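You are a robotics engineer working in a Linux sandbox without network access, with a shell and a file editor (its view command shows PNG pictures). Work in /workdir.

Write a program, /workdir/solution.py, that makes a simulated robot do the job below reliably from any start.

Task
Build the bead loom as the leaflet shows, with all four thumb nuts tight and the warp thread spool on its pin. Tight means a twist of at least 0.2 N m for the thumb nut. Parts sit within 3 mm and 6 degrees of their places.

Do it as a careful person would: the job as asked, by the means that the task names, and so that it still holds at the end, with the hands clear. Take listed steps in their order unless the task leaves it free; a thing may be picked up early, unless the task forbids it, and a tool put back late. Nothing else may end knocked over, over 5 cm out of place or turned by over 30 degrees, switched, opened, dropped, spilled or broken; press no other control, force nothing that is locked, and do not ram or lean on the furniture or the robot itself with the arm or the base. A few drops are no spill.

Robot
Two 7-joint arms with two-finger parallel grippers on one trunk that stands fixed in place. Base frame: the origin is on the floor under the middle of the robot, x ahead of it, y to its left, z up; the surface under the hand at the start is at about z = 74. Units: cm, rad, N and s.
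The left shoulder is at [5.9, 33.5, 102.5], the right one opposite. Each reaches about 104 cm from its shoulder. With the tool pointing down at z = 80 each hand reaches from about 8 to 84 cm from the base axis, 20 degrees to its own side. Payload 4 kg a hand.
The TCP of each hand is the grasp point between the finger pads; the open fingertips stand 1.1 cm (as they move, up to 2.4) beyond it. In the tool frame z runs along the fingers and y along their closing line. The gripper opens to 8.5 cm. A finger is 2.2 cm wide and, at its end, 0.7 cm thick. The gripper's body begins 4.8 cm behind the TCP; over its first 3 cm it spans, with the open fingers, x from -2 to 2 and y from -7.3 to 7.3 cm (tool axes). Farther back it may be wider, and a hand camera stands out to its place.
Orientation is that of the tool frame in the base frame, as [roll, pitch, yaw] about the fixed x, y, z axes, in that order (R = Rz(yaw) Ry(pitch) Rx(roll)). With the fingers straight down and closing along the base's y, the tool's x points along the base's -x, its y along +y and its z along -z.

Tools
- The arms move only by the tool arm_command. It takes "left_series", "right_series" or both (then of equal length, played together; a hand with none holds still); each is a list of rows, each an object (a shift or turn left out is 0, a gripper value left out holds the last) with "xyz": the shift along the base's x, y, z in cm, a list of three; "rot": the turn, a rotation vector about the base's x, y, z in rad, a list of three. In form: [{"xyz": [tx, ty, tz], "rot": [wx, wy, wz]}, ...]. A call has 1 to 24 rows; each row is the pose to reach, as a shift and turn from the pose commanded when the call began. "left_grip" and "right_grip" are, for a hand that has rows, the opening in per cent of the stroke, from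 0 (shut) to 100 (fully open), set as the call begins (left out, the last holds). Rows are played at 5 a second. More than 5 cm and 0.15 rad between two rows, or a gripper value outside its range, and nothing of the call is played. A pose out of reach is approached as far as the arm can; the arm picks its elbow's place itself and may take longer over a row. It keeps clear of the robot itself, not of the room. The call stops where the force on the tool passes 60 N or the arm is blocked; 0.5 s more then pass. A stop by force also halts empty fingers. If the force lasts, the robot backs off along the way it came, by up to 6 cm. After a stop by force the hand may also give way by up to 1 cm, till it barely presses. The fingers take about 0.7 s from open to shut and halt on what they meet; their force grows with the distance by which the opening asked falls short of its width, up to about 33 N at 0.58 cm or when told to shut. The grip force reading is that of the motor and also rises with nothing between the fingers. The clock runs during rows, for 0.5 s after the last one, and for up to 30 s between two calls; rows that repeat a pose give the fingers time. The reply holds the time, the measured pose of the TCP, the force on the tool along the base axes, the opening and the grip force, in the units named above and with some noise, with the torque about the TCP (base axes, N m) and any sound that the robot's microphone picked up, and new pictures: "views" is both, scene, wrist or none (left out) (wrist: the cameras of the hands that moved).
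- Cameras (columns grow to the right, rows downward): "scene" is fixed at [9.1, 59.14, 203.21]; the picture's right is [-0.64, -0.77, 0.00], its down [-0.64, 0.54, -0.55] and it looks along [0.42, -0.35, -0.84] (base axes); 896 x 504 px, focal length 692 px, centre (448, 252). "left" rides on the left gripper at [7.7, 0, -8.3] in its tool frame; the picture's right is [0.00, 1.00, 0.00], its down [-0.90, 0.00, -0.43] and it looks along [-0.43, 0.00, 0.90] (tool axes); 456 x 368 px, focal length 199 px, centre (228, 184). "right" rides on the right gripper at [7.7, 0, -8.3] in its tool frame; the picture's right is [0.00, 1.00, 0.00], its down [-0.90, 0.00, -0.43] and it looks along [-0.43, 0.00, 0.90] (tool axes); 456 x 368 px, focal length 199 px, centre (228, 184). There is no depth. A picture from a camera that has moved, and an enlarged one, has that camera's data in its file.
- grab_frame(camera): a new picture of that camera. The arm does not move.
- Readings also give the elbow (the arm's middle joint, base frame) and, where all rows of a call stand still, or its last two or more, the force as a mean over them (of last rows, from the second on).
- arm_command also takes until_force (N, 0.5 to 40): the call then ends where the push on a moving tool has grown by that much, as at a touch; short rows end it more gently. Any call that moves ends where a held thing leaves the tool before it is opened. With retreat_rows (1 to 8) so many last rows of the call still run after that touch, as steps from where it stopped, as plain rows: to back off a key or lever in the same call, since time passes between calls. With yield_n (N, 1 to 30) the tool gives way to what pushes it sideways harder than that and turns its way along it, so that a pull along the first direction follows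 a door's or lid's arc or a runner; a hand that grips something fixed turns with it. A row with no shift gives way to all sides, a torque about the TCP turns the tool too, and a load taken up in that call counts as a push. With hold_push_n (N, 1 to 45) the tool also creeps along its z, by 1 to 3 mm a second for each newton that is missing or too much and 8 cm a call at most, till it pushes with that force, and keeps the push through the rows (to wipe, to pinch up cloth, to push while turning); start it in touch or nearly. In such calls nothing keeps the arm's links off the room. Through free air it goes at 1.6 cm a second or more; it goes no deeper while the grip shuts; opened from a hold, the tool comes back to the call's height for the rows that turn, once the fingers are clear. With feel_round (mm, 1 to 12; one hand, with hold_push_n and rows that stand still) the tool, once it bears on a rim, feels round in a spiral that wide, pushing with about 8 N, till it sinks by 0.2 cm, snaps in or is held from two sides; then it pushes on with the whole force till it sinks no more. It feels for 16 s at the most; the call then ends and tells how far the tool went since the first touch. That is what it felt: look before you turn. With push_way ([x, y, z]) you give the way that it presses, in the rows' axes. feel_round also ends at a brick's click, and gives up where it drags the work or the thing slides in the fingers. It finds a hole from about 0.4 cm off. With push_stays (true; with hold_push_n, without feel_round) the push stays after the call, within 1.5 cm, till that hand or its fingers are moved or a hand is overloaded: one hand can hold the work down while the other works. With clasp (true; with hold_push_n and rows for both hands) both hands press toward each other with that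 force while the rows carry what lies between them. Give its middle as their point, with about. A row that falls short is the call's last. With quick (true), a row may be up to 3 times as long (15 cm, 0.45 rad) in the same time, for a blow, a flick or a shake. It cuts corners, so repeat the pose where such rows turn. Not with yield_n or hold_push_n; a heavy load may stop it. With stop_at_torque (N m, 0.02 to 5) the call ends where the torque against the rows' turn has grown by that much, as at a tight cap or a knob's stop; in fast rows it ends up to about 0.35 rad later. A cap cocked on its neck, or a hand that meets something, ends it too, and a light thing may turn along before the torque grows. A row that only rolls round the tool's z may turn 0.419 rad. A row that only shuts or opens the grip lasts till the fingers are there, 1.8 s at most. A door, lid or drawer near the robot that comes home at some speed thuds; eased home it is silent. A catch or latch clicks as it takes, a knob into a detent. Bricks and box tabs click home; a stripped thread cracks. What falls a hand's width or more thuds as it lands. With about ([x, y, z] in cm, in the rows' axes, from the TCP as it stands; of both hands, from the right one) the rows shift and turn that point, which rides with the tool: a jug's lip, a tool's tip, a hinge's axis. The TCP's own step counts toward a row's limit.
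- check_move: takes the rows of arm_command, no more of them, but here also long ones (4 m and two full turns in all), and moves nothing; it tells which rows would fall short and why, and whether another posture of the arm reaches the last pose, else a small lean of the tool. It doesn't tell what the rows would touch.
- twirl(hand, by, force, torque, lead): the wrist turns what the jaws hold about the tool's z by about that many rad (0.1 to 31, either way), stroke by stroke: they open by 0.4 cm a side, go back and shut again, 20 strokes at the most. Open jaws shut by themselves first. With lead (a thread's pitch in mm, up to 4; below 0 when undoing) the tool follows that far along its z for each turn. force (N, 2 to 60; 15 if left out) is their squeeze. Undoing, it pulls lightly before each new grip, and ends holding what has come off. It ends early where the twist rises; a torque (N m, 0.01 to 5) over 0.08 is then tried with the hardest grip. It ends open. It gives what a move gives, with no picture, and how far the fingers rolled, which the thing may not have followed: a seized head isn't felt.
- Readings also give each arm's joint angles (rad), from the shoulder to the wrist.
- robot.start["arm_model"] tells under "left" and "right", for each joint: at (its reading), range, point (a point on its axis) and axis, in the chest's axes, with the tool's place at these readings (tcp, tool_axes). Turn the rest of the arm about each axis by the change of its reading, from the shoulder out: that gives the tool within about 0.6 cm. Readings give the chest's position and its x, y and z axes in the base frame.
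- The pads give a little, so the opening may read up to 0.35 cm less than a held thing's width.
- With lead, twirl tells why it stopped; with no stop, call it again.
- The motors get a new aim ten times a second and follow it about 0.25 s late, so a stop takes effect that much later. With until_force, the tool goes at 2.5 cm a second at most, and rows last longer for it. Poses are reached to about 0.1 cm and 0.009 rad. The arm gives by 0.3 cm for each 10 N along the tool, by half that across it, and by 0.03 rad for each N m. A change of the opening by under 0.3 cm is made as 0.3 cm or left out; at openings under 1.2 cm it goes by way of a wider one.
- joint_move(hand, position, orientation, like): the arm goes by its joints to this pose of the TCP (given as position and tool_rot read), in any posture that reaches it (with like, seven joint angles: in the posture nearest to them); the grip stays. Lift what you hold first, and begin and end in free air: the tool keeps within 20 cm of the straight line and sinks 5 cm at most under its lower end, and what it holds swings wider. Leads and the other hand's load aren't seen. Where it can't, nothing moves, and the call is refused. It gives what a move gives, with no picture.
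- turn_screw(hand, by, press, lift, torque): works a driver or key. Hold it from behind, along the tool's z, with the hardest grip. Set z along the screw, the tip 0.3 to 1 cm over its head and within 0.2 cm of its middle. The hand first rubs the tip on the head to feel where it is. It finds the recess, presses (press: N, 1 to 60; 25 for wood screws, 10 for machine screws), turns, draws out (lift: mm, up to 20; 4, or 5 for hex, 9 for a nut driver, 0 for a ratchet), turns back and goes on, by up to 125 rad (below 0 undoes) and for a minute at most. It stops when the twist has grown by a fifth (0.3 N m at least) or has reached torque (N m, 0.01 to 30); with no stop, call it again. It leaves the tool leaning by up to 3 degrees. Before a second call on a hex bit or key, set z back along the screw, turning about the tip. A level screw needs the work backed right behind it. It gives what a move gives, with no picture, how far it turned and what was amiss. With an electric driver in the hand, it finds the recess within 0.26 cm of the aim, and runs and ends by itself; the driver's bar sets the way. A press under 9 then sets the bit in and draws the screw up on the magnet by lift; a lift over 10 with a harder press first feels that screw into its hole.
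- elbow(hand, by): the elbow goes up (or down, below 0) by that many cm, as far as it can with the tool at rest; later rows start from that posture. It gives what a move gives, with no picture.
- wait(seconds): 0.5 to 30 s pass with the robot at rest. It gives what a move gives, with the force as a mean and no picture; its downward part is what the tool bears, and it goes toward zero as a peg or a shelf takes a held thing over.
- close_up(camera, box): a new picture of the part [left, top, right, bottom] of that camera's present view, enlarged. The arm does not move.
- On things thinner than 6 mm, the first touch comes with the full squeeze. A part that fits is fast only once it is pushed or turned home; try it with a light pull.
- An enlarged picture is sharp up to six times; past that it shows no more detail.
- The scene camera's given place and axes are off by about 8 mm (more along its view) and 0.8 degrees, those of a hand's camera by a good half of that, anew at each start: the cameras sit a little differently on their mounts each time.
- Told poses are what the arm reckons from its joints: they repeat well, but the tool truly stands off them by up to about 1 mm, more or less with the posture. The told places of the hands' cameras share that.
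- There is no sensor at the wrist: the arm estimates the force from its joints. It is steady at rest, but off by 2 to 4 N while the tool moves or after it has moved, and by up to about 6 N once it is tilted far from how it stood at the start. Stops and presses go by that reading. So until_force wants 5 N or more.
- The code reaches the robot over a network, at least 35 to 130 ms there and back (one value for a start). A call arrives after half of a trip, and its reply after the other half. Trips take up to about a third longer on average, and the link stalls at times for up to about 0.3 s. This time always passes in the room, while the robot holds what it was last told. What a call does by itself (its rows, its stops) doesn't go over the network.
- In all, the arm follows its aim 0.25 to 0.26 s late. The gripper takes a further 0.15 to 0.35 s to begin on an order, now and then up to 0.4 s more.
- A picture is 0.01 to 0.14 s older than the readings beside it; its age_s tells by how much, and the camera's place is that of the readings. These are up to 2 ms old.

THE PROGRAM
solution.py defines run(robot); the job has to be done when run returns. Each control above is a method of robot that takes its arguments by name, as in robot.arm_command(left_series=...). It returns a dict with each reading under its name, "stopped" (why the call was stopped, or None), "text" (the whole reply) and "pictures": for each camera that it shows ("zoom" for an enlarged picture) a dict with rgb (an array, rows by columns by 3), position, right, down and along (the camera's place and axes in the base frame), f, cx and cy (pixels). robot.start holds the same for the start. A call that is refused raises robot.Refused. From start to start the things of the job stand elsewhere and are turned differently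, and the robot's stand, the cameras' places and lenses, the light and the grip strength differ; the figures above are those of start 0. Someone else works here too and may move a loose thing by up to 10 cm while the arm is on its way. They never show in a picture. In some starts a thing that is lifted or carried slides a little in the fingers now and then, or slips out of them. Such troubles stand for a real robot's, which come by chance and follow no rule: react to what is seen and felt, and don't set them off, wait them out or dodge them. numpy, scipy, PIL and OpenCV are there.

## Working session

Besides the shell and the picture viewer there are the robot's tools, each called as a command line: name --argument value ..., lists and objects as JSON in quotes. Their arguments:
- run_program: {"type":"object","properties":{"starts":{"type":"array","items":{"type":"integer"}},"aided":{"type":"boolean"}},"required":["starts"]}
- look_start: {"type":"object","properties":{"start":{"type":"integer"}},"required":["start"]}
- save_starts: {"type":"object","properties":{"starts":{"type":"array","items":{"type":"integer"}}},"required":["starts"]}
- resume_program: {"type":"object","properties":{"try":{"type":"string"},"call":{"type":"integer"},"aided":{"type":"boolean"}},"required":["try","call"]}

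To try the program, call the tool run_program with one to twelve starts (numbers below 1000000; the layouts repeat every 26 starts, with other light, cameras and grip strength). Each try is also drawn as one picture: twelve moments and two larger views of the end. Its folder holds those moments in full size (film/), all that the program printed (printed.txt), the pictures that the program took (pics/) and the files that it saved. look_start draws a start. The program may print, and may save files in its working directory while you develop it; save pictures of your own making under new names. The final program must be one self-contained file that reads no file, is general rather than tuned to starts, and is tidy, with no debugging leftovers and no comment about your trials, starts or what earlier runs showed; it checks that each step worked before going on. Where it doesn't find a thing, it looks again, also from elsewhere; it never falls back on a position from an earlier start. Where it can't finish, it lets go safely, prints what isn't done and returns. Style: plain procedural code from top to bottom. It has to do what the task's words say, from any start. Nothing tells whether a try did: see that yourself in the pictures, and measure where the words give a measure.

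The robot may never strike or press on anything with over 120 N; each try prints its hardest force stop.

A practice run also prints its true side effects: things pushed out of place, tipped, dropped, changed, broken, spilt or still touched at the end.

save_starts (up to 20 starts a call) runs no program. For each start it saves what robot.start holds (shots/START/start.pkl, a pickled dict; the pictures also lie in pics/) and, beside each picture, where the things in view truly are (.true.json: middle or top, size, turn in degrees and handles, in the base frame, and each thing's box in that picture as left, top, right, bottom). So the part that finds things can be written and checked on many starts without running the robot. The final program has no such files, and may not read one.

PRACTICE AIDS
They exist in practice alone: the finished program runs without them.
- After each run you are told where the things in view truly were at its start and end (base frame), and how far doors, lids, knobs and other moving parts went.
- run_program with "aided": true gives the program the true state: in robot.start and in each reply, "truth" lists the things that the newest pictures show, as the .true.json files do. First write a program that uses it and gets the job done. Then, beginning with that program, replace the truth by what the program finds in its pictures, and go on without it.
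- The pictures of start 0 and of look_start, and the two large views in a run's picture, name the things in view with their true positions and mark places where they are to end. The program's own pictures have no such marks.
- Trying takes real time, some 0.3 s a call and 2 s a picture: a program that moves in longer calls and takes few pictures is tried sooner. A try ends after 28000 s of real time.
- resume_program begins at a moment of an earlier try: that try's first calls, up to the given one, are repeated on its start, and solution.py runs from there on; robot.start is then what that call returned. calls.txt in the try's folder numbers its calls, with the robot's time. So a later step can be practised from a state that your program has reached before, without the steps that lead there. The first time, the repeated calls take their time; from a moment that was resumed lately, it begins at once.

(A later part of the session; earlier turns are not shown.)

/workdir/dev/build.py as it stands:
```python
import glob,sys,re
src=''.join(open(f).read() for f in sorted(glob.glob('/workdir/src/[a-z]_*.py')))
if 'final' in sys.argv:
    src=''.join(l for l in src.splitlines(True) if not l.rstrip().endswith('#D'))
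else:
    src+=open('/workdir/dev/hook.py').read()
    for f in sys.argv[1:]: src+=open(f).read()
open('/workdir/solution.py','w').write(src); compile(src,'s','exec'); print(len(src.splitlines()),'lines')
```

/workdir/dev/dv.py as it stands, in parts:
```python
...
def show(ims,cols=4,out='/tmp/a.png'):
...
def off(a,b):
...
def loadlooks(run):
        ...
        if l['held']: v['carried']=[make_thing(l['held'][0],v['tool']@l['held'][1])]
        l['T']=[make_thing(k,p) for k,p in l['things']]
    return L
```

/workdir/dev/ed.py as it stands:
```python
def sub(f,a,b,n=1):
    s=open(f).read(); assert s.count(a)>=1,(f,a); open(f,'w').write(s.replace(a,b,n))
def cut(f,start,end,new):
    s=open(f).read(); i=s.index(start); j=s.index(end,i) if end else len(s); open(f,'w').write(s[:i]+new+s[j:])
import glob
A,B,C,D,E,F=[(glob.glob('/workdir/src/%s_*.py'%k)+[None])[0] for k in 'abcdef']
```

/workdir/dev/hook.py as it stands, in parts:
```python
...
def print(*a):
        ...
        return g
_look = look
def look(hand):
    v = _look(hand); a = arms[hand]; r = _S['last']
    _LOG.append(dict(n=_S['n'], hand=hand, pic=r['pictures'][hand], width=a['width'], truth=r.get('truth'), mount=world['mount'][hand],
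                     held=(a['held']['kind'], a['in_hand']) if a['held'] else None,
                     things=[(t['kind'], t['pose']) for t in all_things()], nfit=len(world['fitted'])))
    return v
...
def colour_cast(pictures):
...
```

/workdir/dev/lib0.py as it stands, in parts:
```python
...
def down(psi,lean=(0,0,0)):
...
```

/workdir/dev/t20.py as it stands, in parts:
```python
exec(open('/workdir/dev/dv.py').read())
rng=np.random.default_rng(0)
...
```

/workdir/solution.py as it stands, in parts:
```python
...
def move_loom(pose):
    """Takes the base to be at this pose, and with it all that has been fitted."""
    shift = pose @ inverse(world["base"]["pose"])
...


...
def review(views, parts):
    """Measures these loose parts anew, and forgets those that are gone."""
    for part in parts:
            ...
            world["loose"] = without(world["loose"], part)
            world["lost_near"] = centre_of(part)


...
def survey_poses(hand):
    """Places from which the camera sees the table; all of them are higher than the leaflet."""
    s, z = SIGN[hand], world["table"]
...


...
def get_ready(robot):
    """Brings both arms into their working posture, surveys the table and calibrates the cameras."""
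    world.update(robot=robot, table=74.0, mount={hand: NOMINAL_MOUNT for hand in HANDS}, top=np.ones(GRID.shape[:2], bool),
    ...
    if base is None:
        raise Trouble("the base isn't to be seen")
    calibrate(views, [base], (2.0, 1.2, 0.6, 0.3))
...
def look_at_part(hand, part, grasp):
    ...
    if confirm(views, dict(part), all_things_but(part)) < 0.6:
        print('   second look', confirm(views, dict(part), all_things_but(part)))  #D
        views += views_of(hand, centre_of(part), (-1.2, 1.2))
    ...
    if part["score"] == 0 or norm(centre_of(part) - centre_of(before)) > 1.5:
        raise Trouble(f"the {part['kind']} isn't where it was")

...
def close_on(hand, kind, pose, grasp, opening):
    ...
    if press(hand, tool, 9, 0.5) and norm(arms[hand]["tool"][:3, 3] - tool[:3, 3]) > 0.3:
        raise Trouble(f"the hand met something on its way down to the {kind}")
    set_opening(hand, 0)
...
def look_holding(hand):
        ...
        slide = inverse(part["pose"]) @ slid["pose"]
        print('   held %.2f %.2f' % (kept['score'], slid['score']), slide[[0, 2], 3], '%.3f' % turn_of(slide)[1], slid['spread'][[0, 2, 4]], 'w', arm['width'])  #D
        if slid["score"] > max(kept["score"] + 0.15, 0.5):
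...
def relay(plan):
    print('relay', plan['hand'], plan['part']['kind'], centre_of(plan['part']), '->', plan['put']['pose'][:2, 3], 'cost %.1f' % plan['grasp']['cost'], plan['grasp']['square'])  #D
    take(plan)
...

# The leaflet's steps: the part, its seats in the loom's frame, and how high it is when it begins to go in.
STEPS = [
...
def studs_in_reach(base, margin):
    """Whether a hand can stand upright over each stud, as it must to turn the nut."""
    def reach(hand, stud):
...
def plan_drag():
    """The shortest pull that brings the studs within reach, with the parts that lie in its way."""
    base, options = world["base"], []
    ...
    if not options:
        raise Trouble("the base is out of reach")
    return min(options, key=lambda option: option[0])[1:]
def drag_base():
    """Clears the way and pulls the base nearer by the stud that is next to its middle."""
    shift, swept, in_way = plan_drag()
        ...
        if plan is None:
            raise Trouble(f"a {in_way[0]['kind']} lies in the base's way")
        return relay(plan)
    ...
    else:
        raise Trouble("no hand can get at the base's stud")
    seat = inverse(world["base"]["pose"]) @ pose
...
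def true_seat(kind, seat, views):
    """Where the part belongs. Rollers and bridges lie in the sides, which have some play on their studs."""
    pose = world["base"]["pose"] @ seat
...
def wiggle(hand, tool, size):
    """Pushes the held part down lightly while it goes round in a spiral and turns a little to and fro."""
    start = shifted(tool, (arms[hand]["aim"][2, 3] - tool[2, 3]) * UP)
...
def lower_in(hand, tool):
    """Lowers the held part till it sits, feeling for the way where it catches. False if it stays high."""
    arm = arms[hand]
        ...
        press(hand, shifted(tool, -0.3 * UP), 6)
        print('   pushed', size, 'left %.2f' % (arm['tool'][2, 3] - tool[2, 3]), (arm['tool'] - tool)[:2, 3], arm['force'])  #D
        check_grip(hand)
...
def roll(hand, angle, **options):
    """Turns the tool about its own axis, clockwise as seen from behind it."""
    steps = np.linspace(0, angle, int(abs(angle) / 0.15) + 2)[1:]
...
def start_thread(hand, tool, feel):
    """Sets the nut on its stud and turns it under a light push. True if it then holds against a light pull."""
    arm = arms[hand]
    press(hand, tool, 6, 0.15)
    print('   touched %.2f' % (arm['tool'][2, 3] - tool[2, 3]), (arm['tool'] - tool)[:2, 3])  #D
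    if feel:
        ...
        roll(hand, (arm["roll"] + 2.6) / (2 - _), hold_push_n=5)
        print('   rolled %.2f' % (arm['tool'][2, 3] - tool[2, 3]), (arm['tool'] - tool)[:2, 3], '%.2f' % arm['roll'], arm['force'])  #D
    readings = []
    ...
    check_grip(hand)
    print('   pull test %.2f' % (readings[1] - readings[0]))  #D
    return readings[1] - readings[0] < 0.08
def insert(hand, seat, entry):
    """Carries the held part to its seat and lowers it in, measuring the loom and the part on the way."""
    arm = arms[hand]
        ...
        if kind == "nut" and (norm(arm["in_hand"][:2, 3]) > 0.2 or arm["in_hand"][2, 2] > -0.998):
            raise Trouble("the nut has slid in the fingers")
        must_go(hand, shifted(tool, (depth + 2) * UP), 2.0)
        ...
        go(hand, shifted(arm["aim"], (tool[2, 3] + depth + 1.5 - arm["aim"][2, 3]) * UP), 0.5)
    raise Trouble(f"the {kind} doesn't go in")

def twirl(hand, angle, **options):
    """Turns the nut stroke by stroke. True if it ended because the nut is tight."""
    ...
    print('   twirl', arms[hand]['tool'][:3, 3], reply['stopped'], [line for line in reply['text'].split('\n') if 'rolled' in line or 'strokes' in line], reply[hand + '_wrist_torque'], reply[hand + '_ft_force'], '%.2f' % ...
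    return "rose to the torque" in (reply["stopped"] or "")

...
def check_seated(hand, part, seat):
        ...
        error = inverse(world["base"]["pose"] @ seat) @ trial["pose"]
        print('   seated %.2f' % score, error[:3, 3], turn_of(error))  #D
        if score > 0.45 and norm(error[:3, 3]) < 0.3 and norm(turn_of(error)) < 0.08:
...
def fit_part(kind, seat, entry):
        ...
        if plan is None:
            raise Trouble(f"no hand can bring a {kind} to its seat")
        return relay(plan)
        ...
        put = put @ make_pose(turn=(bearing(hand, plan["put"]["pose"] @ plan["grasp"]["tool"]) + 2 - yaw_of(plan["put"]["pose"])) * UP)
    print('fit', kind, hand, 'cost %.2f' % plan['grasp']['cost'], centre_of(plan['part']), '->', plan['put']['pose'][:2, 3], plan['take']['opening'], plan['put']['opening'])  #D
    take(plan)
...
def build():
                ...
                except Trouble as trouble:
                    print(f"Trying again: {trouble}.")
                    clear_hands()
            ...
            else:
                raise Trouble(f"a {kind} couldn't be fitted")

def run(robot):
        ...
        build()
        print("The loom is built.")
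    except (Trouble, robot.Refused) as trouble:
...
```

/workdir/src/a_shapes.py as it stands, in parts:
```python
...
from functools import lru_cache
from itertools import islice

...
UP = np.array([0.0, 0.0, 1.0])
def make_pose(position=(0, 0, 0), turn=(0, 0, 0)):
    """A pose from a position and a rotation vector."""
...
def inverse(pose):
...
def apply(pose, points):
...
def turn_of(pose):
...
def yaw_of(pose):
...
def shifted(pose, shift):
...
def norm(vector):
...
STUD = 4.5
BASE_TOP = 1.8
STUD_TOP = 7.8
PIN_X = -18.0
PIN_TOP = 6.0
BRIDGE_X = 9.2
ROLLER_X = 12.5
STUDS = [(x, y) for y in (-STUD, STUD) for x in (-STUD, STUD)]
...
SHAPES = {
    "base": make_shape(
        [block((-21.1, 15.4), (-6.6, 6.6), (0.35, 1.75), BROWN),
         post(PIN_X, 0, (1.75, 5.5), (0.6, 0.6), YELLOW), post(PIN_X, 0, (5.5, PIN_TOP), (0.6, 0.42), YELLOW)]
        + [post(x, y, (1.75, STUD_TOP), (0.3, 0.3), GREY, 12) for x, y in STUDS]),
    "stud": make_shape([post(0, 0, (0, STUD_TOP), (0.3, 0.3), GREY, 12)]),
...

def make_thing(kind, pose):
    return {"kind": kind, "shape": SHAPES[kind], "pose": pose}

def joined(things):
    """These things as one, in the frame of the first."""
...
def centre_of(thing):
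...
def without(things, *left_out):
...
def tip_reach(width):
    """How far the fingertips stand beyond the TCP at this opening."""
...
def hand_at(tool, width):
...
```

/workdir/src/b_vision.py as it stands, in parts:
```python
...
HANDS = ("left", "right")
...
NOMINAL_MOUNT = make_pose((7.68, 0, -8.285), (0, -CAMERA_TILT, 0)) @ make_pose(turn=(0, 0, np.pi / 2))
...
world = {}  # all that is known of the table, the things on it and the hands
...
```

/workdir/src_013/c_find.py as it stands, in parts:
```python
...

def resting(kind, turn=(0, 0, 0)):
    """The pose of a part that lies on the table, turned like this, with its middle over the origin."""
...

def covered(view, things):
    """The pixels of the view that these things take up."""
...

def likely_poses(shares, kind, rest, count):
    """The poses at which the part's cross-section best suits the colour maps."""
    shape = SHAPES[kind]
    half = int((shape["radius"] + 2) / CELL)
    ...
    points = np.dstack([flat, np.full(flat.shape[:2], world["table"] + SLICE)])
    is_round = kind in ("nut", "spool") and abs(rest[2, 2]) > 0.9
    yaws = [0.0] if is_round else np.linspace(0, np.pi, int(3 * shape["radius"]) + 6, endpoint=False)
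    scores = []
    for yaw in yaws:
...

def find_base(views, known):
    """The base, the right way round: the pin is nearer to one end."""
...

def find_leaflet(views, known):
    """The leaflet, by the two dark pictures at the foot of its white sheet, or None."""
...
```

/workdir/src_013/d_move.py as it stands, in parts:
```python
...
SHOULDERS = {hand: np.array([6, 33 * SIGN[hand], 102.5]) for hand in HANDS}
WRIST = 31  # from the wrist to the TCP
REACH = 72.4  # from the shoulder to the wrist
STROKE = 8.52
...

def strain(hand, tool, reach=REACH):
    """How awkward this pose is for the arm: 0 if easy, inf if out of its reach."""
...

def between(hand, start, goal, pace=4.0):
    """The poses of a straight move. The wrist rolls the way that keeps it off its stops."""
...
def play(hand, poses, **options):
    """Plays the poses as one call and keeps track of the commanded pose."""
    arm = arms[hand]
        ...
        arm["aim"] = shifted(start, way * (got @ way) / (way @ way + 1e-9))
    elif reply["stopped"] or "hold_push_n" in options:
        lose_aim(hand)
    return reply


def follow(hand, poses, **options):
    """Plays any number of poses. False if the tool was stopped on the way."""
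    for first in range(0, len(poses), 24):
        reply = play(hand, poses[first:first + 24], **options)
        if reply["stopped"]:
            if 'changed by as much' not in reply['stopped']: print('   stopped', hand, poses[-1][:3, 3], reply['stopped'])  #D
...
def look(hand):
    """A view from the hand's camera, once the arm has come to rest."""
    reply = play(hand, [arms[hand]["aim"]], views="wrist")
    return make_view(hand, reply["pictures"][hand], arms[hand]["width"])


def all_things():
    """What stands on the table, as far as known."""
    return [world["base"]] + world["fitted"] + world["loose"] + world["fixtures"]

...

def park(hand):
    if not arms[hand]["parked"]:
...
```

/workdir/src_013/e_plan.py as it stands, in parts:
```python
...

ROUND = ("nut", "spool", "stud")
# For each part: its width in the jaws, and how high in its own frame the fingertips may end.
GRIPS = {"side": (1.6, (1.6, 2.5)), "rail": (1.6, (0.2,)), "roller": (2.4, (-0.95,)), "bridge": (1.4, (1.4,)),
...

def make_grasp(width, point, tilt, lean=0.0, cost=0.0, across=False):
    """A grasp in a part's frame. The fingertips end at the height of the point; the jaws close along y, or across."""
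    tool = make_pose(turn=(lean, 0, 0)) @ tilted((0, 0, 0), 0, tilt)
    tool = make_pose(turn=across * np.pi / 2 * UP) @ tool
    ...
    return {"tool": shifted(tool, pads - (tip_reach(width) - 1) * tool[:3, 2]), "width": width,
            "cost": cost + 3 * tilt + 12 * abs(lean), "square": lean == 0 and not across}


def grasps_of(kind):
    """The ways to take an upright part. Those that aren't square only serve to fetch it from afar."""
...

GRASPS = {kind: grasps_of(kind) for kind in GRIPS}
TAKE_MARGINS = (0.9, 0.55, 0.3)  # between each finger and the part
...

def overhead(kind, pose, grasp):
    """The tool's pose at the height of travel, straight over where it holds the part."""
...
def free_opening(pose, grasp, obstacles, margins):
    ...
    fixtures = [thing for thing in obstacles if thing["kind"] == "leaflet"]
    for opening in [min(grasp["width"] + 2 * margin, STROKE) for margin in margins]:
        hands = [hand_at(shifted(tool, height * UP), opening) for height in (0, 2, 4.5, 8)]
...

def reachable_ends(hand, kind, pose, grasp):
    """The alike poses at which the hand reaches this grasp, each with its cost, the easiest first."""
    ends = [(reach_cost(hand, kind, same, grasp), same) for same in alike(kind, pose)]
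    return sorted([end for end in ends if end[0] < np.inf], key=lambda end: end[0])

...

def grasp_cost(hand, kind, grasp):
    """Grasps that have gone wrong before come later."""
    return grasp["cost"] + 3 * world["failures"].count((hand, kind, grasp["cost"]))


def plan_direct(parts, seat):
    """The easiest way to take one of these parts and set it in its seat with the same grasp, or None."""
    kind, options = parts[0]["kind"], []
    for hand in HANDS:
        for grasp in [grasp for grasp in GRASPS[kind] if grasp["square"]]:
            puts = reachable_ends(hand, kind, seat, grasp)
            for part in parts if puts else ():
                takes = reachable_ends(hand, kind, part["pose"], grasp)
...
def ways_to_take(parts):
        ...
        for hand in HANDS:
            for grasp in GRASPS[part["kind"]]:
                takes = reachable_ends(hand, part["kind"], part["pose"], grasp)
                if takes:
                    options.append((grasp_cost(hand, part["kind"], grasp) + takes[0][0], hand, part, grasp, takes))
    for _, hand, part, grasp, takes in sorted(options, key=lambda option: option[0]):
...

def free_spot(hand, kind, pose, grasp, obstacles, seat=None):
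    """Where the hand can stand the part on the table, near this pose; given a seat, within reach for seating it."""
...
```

View /tmp/a.png

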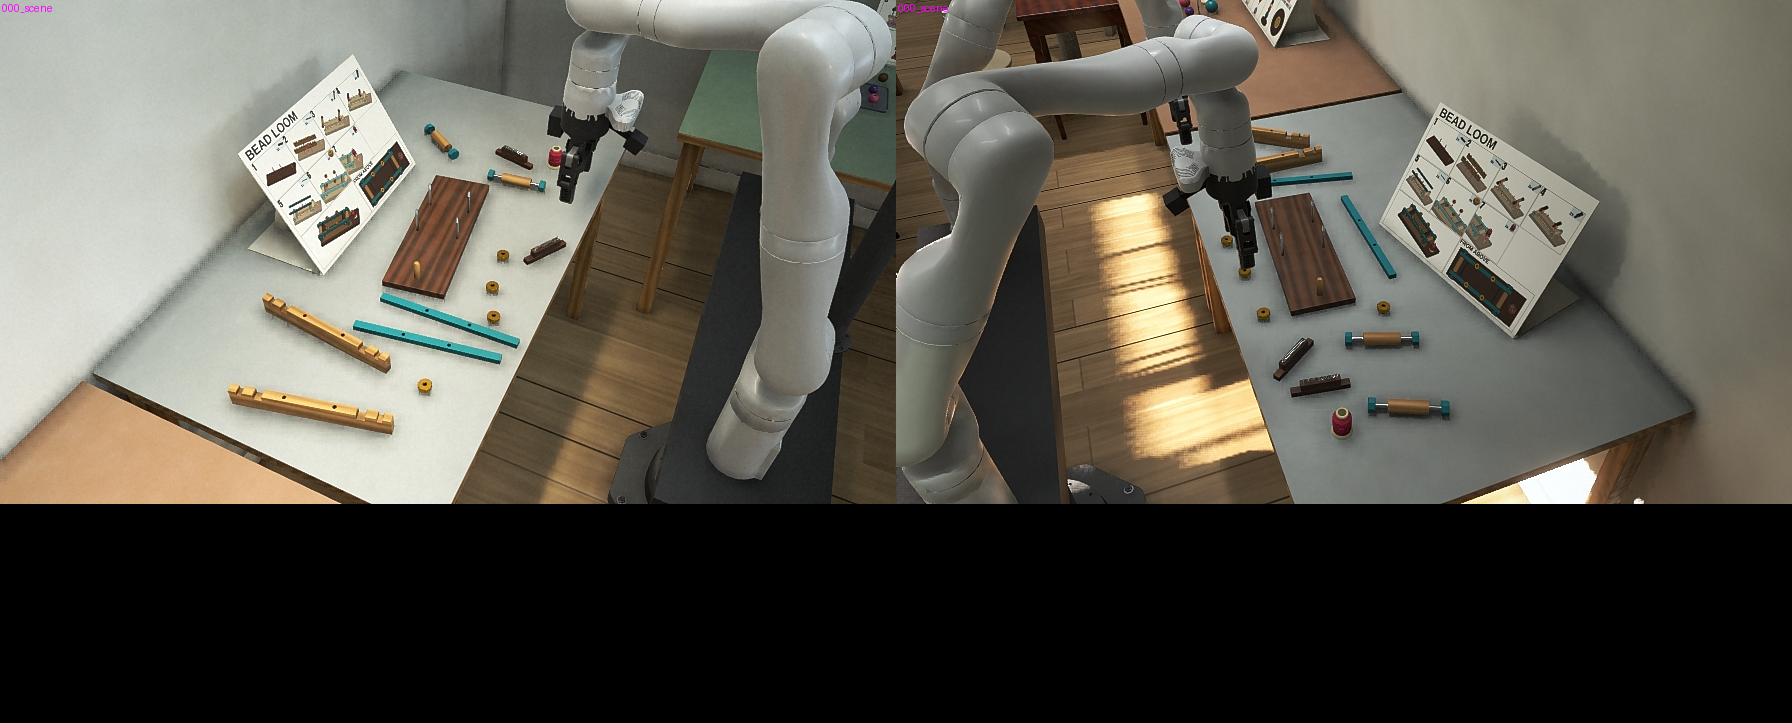

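```bash
cd /workdir && python3 - <<'EOF'
exec(open('dev/ed.py').read())
sub(A,'''def make_thing(kind, pose):
    return {"kind": kind, "shape": SHAPES[kind], "pose": pose}''','''def make_thing(kind, pose, lie=0):
    """lie is the angle by which the thing has fallen over, about its own x axis."""
    return {"kind": kind, "shape": SHAPES[kind], "pose": pose, "lie": lie}''')

# ---- finding
cut(C,'def resting(','def covered(','''# The angles at which a part can come to rest on the table: upright, aslant, lying, upside down.
LIES = {"side": (0, np.pi / 2), "rail": (0, np.pi / 2), "roller": (0,), "bridge": (0, np.pi / 2),
        "spool": (0, 1.63, np.pi), "nut": (0, 0.92, np.pi / 2, np.pi)}
ROUND = ("nut", "spool", "stud")


def resting(kind, lie=0):
    """The pose of a part that rests on the table at this angle, with its middle over the origin."""
    pose = make_pose(turn=(lie, 0, 0))
    foot = 0 if kind == "base" else apply(pose, SHAPES[kind]["corners"])[:, 2].min()
    return shifted(pose, np.r_[-apply(pose, SHAPES[kind]["centre"])[:2], world["table"] - foot])


def turn_period(kind, lie):
    """After what turn on the table the part looks the same again."""
    if lie in (0, np.pi):
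        return 2 * np.pi / 24 if kind in ROUND else np.pi
    return 2 * np.pi


''')
sub(C,'''def likely_poses(shares, kind, rest, count):
    """The poses at which the part's cross-section best suits the colour maps."""
    shape = SHAPES[kind]''','''def likely_poses(shares, kind, lie, count):
    """The poses at which the part's cross-section best suits the colour maps."""
    shape, rest = SHAPES[kind], resting(kind, lie)''')
sub(C,'''    is_round = kind in ("nut", "spool") and abs(rest[2, 2]) > 0.9
    yaws = [0.0] if is_round else np.linspace(0, np.pi, int(3 * shape["radius"]) + 6, endpoint=False)
''','''    yaws = np.arange(0, turn_period(kind, lie) - 0.01, np.pi / (int(3 * shape["radius"]) + 6))
''')
cut(C,'def find_base(','def find_leaflet(','''def find_loom(views, loom, known):
    """The base with all that is on it, wherever it stands and the right way round; or None."""
    poses = likely_poses(colour_shares(views, known, 1.5), "base", 0, 2)
    poses += [pose @ make_pose(SHAPES["base"]["centre"] * (2, 0, 0), np.pi * UP) for pose in poses]
    guesses = [dict(loom, pose=pose) for pose in poses]
    guesses = [guess for guess in guesses if confirm(views, guess, known, reaches=(2.0, 1.2, 0.6, 0.3)) > 0.25]
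    return max(guesses, key=lambda guess: guess["score"] * colour_match(views, guess, known), default=None)


def is_plausible(part, known):
    return part["score"] > LEAST_SCORE[part["kind"]] and all(gap(part, thing) > -0.3 for thing in known)


def find_part(views, kind, known, lies):
    """A part of this kind that rests on the table at one of these angles and isn't known yet, or None."""
    shares = colour_shares(views, known)
    guesses = [make_thing(kind, pose, lie) for lie in lies for pose in likely_poses(shares, kind, lie, 4)]
    guesses = [guess for guess in guesses if confirm(views, guess, known) and is_plausible(guess, known)]
    return max(guesses, key=lambda guess: guess["score"], default=None)


def best_lie(views, part, known):
    """The part as it most likely rests at about its place, or None."""
    kind = part["kind"]
    guesses = [make_thing(kind, make_pose(centre_of(part) * (1, 1, 0), (yaw_of(part["pose"]) + turn) * UP) @ resting(kind, lie), lie)
               for lie in LIES[kind] for turn in np.arange(0, turn_period(kind, lie) - 0.01, np.pi / (6 if kind in ROUND else 1))]
    for guess in guesses:
        confirm(views, guess, known)
    print('   lies', kind, {round(lie, 2): round(float(max(g['score'] for g in guesses if g['lie'] == lie)), 2) for lie in LIES[kind]})  #D
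    return max([guess for guess in guesses if is_plausible(guess, known)], key=lambda guess: guess["score"], default=None)


''')

# ---- moving
sub(D,'''WRIST = 31  # from the wrist to the TCP
''','''UPPER_ARM = 42
FOREARM = 31.4
WRIST = 31  # from the wrist to the TCP
''')
cut(D,'def strain(','def between(','''def wrist_bend(hand, tool):
    """How far the tool is bent down from the line of the forearm, with the elbow up."""
    wrist = wrist_of(hand, tool)
    dip = np.arccos(min((norm(wrist) ** 2 + FOREARM ** 2 - UPPER_ARM ** 2) / (2 * norm(wrist) * FOREARM), 1))
    return np.arctan2(-tool[2, 2], tool[:2, 2] @ wrist[:2] / norm(wrist[:2])) - dip + np.arcsin(wrist[2] / norm(wrist))


def strain(hand, tool, reach=REACH):
    """How awkward this pose is for the arm: 0 if easy, inf if out of its reach."""
    wrist = wrist_of(hand, tool)
    if norm(wrist) > reach or norm(wrist[:2]) < 20 or SIGN[hand] * wrist[1] < -58:
        return np.inf
    roll, bend = abs(heading_and_lean(tool, bearing(hand, tool))[0] - bearing(hand, tool)), wrist_bend(hand, tool)
    if roll > 2.7 or bend > 1.9:
        return np.inf
    return (0.4 * max(norm(wrist) - 68, 0) + 0.15 * max(40 - norm(wrist[:2]), 0) + 2 * max(roll - 1.9, 0) + 0.1 * roll
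            + 0.05 * max(-SIGN[hand] * wrist[1] - 35, 0) + 5 * max(0.2 - bend, 0))


''')
sub(D,'''    elif reply["stopped"] or "hold_push_n" in options:
        lose_aim(hand)
    return reply
''','''    elif reply["stopped"] or "hold_push_n" in options:
        lose_aim(hand)
    if arm["held"] and "left the tool" in (reply["stopped"] or ""):
        note(world["robot"].wait(seconds=1.0))
    if arm["held"] and arm["width"] < arm["grasp"]["width"] - 0.6:
        kind, arm["held"] = arm["held"]["kind"], None
        world["lost_near"] = arm["tool"][:3, 3] - got * min(1, 14 / (norm(got) + 1e-9))  # the stop comes late
        raise Trouble(f"the {kind} has slipped out of the fingers")
    return reply
''')
sub(D,'''    """Plays the poses as one call and keeps track of the commanded pose."""''','''    """Plays the poses as one call. Keeps track of the commanded pose, and of what the hand holds."""''')
sub(D,'''    reply = play(hand, [arms[hand]["aim"]], views="wrist")
    return make_view(hand, reply["pictures"][hand], arms[hand]["width"])
''','''    reply = play(hand, [arms[hand]["aim"]], views="wrist")
    view = make_view(hand, reply["pictures"][hand], arms[hand]["width"])
    return dict(view, carried=moving_things(hand, view["tool"])[1:])
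''')
sub(D,'''def park(hand):''','''def take_posture(hand, tool):
    """Takes the hand to this upright pose by the joints, with the elbow up and the wrist amid its range."""
    note(world["robot"].joint_move(hand=hand, position=tool[:3, 3].tolist(), orientation=[np.pi, 0, 0],
                                   like=[-0.2, 0.4, -0.2, 1.4, 0.1, 1.35, 0]))
    arms[hand].update(aim=tool, doubt=0.5)


def park(hand):''')

# ---- planning
sub(E,'''ROUND = ("nut", "spool", "stud")
''','')
sub(E,'''

def make_grasp(''','''
# For each part that can be set upright again: its width along x, and where the jaws can take it so.
PIVOTS = {"side": (4.5, ((-12.25, 0, 4.05), (12.25, 0, 4.05))), "bridge": (7.0, ((0, 0, 2.4),)),
          "nut": (2.55, ((0, 0, 1.08),)), "spool": (3.15, ((0, 0, 2.5),))}


def make_grasp(''')
sub(E,'''            "cost": cost + 3 * tilt + 12 * abs(lean), "square": lean == 0 and not across}''','''            "cost": cost + 3 * tilt + 12 * abs(lean), "square": lean == 0 and not across, "lie": 0, "margin": np.inf}''')
sub(E,'''def grasps_of(kind):''','''def upright_grasps(kind):''')
cut(E,'GRASPS = {kind','def overhead(','''def pivot_grasps(kind, lie):
    """The ways to take a part that has fallen over, with the jaws closing along the line about which it has to turn.

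    The "lie" of each is the angle at which it can set the part down: near enough to upright (to lying, if it is upside
    down) for it to settle there, or else the one that it has.
    """
    width, points = PIVOTS[kind]
    goal = 0 if lie < 2 else LIES[kind][-2]
    grasps = []
    for point, side, swing in product(points, (-1, 1), np.arange(-0.6, 0.8, 0.1)):
        if kind not in ROUND and side * swing > 0.01:  # its teeth can only be reached from their open side
            continue
        options = []
        for depth in (0.9, 0.6, 0.35, 0.1):
            tool = make_pose(point, (-lie, 0, 0)) @ tilted((0, 0, 0), side * np.pi / 2, swing)
            tool = tool @ make_pose((0, 0, depth - tip_reach(width)))
            clear = [angle for angle in (goal, goal + 0.1, goal + 0.2, goal + 0.28, lie)
                     if lowest([hand_at(resting(kind, angle) @ tool, width + 0.7)]) > 0.17]
            if lie in clear:
                cost = 2 * abs(swing) + 3 * (0.9 - depth) + (12 if clear[0] == lie else 6 * (clear[0] - goal))
                options.append({"tool": tool, "width": width, "cost": cost, "square": False, "lie": clear[0],
                                "margin": 0.35 if kind == "side" else np.inf})
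        grasps += sorted(options, key=lambda grasp: grasp["cost"])[:1]
    return grasps


@lru_cache(maxsize=None)
def grasps_of(kind, lie=0):
    return upright_grasps(kind) if lie == 0 else pivot_grasps(kind, lie) if kind in PIVOTS else []


def alike(kind, pose, lie=0):
    """The poses in which the part looks the same as in this one."""
    return [pose @ make_pose(turn=turn * UP) for turn in np.arange(0, 6.28, turn_period(kind, lie))]


''')
sub(E,'''"spool": (3.15, ((0, 0, 2.5),))}
''','''"spool": (3.15, ((0, 0, 2.5),))}
TAKE_MARGINS = (0.9, 0.55, 0.3)  # between each finger and the part
PUT_MARGINS = (0.5, 0.3)
''')
sub(E,'''[min(grasp["width"] + 2 * margin, STROKE) for margin in margins]''','''[min(grasp["width"] + 2 * min(margin, grasp["margin"]), STROKE) for margin in margins]''')
sub(E,'''def reachable_ends(hand, kind, pose, grasp):''','''def reachable_ends(hand, kind, pose, grasp, lie=0):''')
sub(E,'''for same in alike(kind, pose)]
    return sorted''','''for same in alike(kind, pose, lie)]
    return sorted''')
sub(E,'''    kind, options = parts[0]["kind"], []
    for hand in HANDS:
        for grasp in [grasp for grasp in GRASPS[kind] if grasp["square"]]:
            puts = reachable_ends(hand, kind, seat, grasp)
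            for part in parts if puts else ():''','''    kind, options = parts[0]["kind"], []
    for hand in HANDS:
        for grasp in [grasp for grasp in grasps_of(kind) if grasp["square"]]:
            puts = reachable_ends(hand, kind, seat, grasp)
            for part in [part for part in parts if puts and part["lie"] == 0]:''')
sub(E,'''            for grasp in GRASPS[part["kind"]]:
                takes = reachable_ends(hand, part["kind"], part["pose"], grasp)''','''            for grasp in grasps_of(part["kind"], part["lie"]):
                takes = reachable_ends(hand, part["kind"], part["pose"], grasp, part["lie"])''')
cut(E,'def free_spot(',None,'''def free_spot(hand, kind, pose, grasp, lie, obstacles, onward=()):
    """Where the hand can set the part on the table at this angle, near this pose; or None.

    onward lists hands with grasps, one of which has to reach the part there.
    """
    room, rest = free_ground(obstacles), resting(kind, lie)
    spots = GRID[::8, ::8][room[::8, ::8] > 4]
    found = []
    for spot in spots[np.argsort(norm(spots - pose[:2, 3]))]:
        for turn in np.arange(-3.2, 3, 0.4):
            there = make_pose((*spot, 0), (yaw_of(pose) + turn) * UP) @ rest
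            if room[cell_of(apply(there, SHAPES[kind]["edges"][::7, :3]))].min() < 2.5:
                continue
            cost = 0.15 * norm(spot - pose[:2, 3]) + 0.5 * abs(turn) + reach_cost(hand, kind, there, grasp)
            if onward and cost < np.inf:
                sames = alike(kind, there, lie)
                cost += min(strain(other, shifted(same @ way["tool"], CARRY * UP), REACH - 1) + way["cost"]
                            for other, way in onward for same in sames[::len(sames) // 6 + 1])
            if cost < np.inf:
                found.append((cost, there))
        if len(found) > 250:
            break
    put = free_end(sorted(found, key=lambda end: end[0]), grasp, obstacles, PUT_MARGINS)
    return put and dict(put, lie=lie)


def next_grasps(part, seat):
    """The hands and grasps for a part's next move: to its seat or, if it has fallen over, upright."""
    kind, lie = part["kind"], part["lie"]
    ways = sorted(product(HANDS, grasps_of(kind, lie)), key=lambda way: way[1]["cost"])
    if lie:
        return [(hand, grasp) for hand, grasp in ways if grasp["lie"] != lie][:4]
    return [(hand, grasp) for hand, grasp in ways
            if seat is not None and grasp["square"] and reachable_ends(hand, kind, seat, grasp)][:8]


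def plan_relay(parts, seat=None, keep_out=()):
    """A way to move one of these parts to a free spot on the table, setting it upright if need be; or None."""
    tried = []
    for plan in ways_to_take(parts):
        hand, part, grasp = plan["hand"], plan["part"], plan["grasp"]
        if (hand, id(grasp)) not in tried and len(tried) < 12:
            tried.append((hand, id(grasp)))
            onward = next_grasps(part, seat) if grasp["lie"] == part["lie"] else ()
            obstacles = without(all_things(), part) + list(keep_out)
            plan["put"] = free_spot(hand, part["kind"], plan["take"]["pose"], grasp, grasp["lie"], obstacles, onward)
            if plan["put"]:
                return plan
    return None


''')
sub(A,'from itertools import islice','from itertools import product')
EOF
cat > src/f_job.py <<'EOF'
# ---------------------------------------------------------------- keeping track of the table

def missing(kind):
    held = [arm["held"] for arm in arms.values() if arm["held"]]
    return COUNTS[kind] - sum(thing["kind"] == kind for thing in all_things() + held)


def forget(part):
    """Takes note that this loose part has to be sought again."""
    world["loose"], world["lost_near"] = without(world["loose"], part), centre_of(part)


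def move_loom(pose):
    """Takes the base to be at this pose, and with it all that has been fitted."""
    shift = pose @ inverse(world["base"]["pose"])
    for thing in [world["base"]] + world["fitted"]:
        thing["pose"] = shift @ thing["pose"]


def locate_loom(views, anywhere=False):
    """Measures the loom anew, as one thing. False if it doesn't show."""
    loom, others = joined([world["base"]] + world["fitted"]), world["loose"] + world["fixtures"]
    stayed, moved = dict(loom), dict(loom)
    confirm(views, stayed, others, reaches=(0.3, 0.15))
    confirm(views, moved, others)
    found = moved if moved["score"] > stayed["score"] + 0.02 else stayed
    if anywhere and found["score"] < 0.7:
        found = max(found, find_loom(views, loom, world["fixtures"]) or found, key=lambda guess: guess["score"])
    print('   loom %.2f %.2f %.2f' % (stayed['score'], moved['score'], found['score']), (inverse(loom['pose']) @ found['pose'])[:2, 3], '%.4f' % turn_of(inverse(loom['pose']) @ found['pose'])[2], found['spread'][:2])  #D
    if found["score"] > LEAST_SCORE["base"]:
        move_loom(found["pose"])
    return found["score"] > LEAST_SCORE["base"]


def check_loom(hand, views):
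    """Measures the loom in these views, or else from farther off. It has to be about where it was."""
    before = world["base"]["pose"]
    if not locate_loom(views):
        locate_loom(views_of(hand, centre_of(world["base"]), height=27), anywhere=True)
        raise Trouble("the base didn't show where it was")
    if norm(apply(world["base"]["pose"] - before, SHAPES["base"]["corners"])).max() > 2:
        raise Trouble("the base has been moved")


def review(views, parts):
    """Measures these loose parts anew, and forgets those that are gone."""
    for part in parts:
        others, trial = without(all_things(), part), dict(part)
        match = colour_match(views, part, others)
        if match is None:
            continue
        if confirm(views, trial, others) > LEAST_SCORE[part["kind"]]:
            part.update(trial)
        elif match < 0.3:
            print('   gone', part['kind'], centre_of(part), match, trial['score'])  #D
            forget(part)


def survey_poses(hand):
    """Places from which the camera sees the table; all of them are higher than the leaflet."""
    s, z = SIGN[hand], world["table"]
    return [tilted((50, 38 * s, z + 31), 0, 0), tilted((64, 44 * s, z + 33), 0, 0.5),
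            tilted((64, 6 * s, z + 32), -0.3 * s, 0.7), tilted((48, 6 * s, z + 31), -1.4 * s, 0.2),
            tilted((52, 26 * s, z + 31), 1.3 * s, 0.3)]


def views_of(hand, point, headings=(0, -1.6, 1.3), height=19, aside=0):
    """Views of a point from some sides, as far as the arm gets there: from above, or aslant from this far aside."""
    take_turn(hand)
    inward = (SHOULDERS[hand] - point)[:2] / norm((SHOULDERS[hand] - point)[:2])
    views = []
    for heading in SIGN[hand] * np.array(headings):
        for back in range(0 if aside else 4, 44, 2):
            near = point[:2] + back * inward + aside * np.array([np.cos(heading), np.sin(heading)])
            tool = tilted((*near, world["table"] + height), heading, 0 if aside else 0.25)
            if strain(hand, tool, REACH - 1) < np.inf and clearance(moving_things(hand, tool), world["fixtures"]) > 2.5:
                travel(hand, tool)
                views.append(look(hand))
                break
    return views


def nearer_hand(point):
    return "left" if point[1] > centre_of(world["base"])[1] / 2 else "right"


def find_missing(views):
    """Adds the missing parts that show in these views, after a close look at how each one rests."""
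    for kind in COUNTS:
        for _ in range(missing(kind)):
            part = find_part(views, kind, all_things(), LIES[kind])
            if part is None:
                break
            print('   found', kind, centre_of(part), '%.2f' % part['score'], part['lie'])  #D
            if len(LIES[kind]) > 1:
                hand = nearer_hand(centre_of(part))
                set_opening(hand, STROKE)
                part = best_lie(views_of(hand, centre_of(part), (-2.2, -0.7, 0.7, 2.2), 12, 9), part, all_things())
            if part is not None:
                print('   rests', kind, centre_of(part), '%.2f' % part['score'], part['lie'], '%.2f' % yaw_of(part['pose']))  #D
                world["loose"].append(part)


def search(kind):
    """Looks for missing parts: first where one was lost, then, if this kind is still wanted, all over the table."""
    views = []
    if world["lost_near"] is not None:
        hand = nearer_hand(world["lost_near"])
        set_opening(hand, STROKE)
        views = views_of(hand, world["lost_near"], height=24)
    else:
        for hand in HANDS:
            take_turn(hand)
            set_opening(hand, STROKE)
            for tool in survey_poses(hand):
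                travel(hand, shifted(tool, np.r_[np.random.uniform(-3, 3, 2), 0]))
                views.append(look(hand))
    locate_loom(views, anywhere=True)
    review(views, world["loose"])
    world["lost_near"] = None
    find_missing(views)


def get_ready(robot):
    """Brings both arms into their working posture, surveys the table and calibrates the cameras."""
    world.update(robot=robot, table=74.0, mount={hand: NOMINAL_MOUNT for hand in HANDS},
                 top=np.ones(GRID.shape[:2], bool), base=None, fitted=[], loose=[], fixtures=[], failures=[], lost_near=None)
    note(robot.start)
    pictures = {hand: [robot.start["pictures"][hand]] for hand in HANDS}
    for hand, arm in arms.items():
        arm.update(held=None, parked=False)
        take_posture(hand, survey_poses(hand)[0])
    for hand in HANDS:
        for tool in survey_poses(hand):
            go(hand, tool)
            pictures[hand].append(play(hand, [arms[hand]["aim"]], views="wrist")["pictures"][hand])
        go(hand, survey_poses(hand)[0])
    world["gains"] = {hand: colour_cast(pictures[hand]) for hand in HANDS}
    views = [make_view(hand, picture, STROKE) for hand in HANDS for picture in pictures[hand]]
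    base = world["base"] = find_loom(views, make_thing("base", np.eye(4)), [])
    if base is None:
        raise Trouble("the base isn't to be seen")
    calibrate(views, [base], (2.0, 1.2, 0.6, 0.3))
    world["top"] = table_top(views, base)
    leaflet = find_leaflet(views, [base])
    world["fixtures"] = [leaflet] if leaflet else []
    for kind, count in COUNTS.items():
        for _ in range(count):
            part = find_part(views, kind, all_things(), (0,))
            world["loose"] += [part] if part else []
    print('   found', [(t['kind'], round(float(t['score']), 2)) for t in world['loose']], leaflet and leaflet['pose'][:2, 3])  #D
    for hand in HANDS:
        close = views_of(hand, centre_of(base) + (0, 8 * SIGN[hand], 0), (1.4, 0, -1.4, -2.6), 15)
        review(close, world["loose"])
        calibrate([view for view in views if view["hand"] == hand] + close, [base] + world["loose"], (0.6, 0.3, 0.15, 0.15))
        print('mount', hand, (inverse(NOMINAL_MOUNT) @ world['mount'][hand])[:3, 3], turn_of(inverse(NOMINAL_MOUNT) @ world['mount'][hand]))  #D


# ---------------------------------------------------------------- taking and putting down

def look_at_part(hand, part, grasp):
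    """Measures the part from where the hand is about to take it. It has to be about where it was."""
    tool, above = part["pose"] @ grasp["tool"], overhead(part["kind"], part["pose"], grasp)
    behind = tool @ make_pose((0, 0, (above[2, 3] - tool[2, 3]) / tool[2, 2]))
    is_free = strain(hand, behind) < np.inf and clearance([hand_at(behind, STROKE)], world["fixtures"]) > 2
    take_turn(hand)
    travel(hand, behind if is_free else above)
    set_opening(hand, STROKE)
    views, before = [look(hand)], dict(part)
    if confirm(views, dict(part), without(all_things(), part)) < 0.6:
        print('   second look', confirm(views, dict(part), without(all_things(), part)))  #D
        views += views_of(hand, centre_of(part), (-1.2, 1.2))
    part["score"] = 0
    review(views, [near for near in world["loose"] if gap(near, part, 6) < 6])
    print('   seen', part['kind'], '%.2f' % part['score'], centre_of(part), centre_of(part) - centre_of(before))  #D
    if part["score"] == 0:
        forget(part)
    if part["score"] == 0 or norm(centre_of(part) - centre_of(before)) > 1.5:
        raise Trouble(f"the {part['kind']} isn't where it was")


def close_on(hand, kind, pose, grasp, opening):
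    """Comes down on the thing and grips it. False if the hand meets something on the way or doesn't get hold of it."""
    arm, tool = arms[hand], pose @ grasp["tool"]
    travel(hand, overhead(kind, pose, grasp))
    set_opening(hand, opening)
    if press(hand, tool, 9, 0.5) and norm(arm["tool"][:3, 3] - tool[:3, 3]) > 0.3:
        print('   met something', (arm['tool'] - tool)[:3, 3], arm['force'])  #D
        return False
    set_opening(hand, 0)
    print('   grip', hand, kind, arm['width'], (inverse(tool) @ arm['tool'])[:3, 3], turn_of(inverse(tool) @ arm['tool']), arm['joints'])  #D
    if -0.3 < arm["width"] - grasp["width"] < (0.3 if grasp["square"] else 1.5):
        return True
    set_opening(hand, opening)
    return False


def take(plan):
    hand, part, grasp = plan["hand"], plan["part"], plan["grasp"]
    arm, kind = arms[hand], part["kind"]
    part["pose"] = plan["take"]["pose"]
    look_at_part(hand, part, grasp)
    opening = free_opening(part["pose"], grasp, without(all_things(), part), TAKE_MARGINS)
    if opening is None:
        raise Trouble(f"there is no room to take the {kind}")
    if not close_on(hand, kind, part["pose"], grasp, opening):
        forget(part)
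        raise Trouble(f"the fingers didn't get hold of the {kind}")
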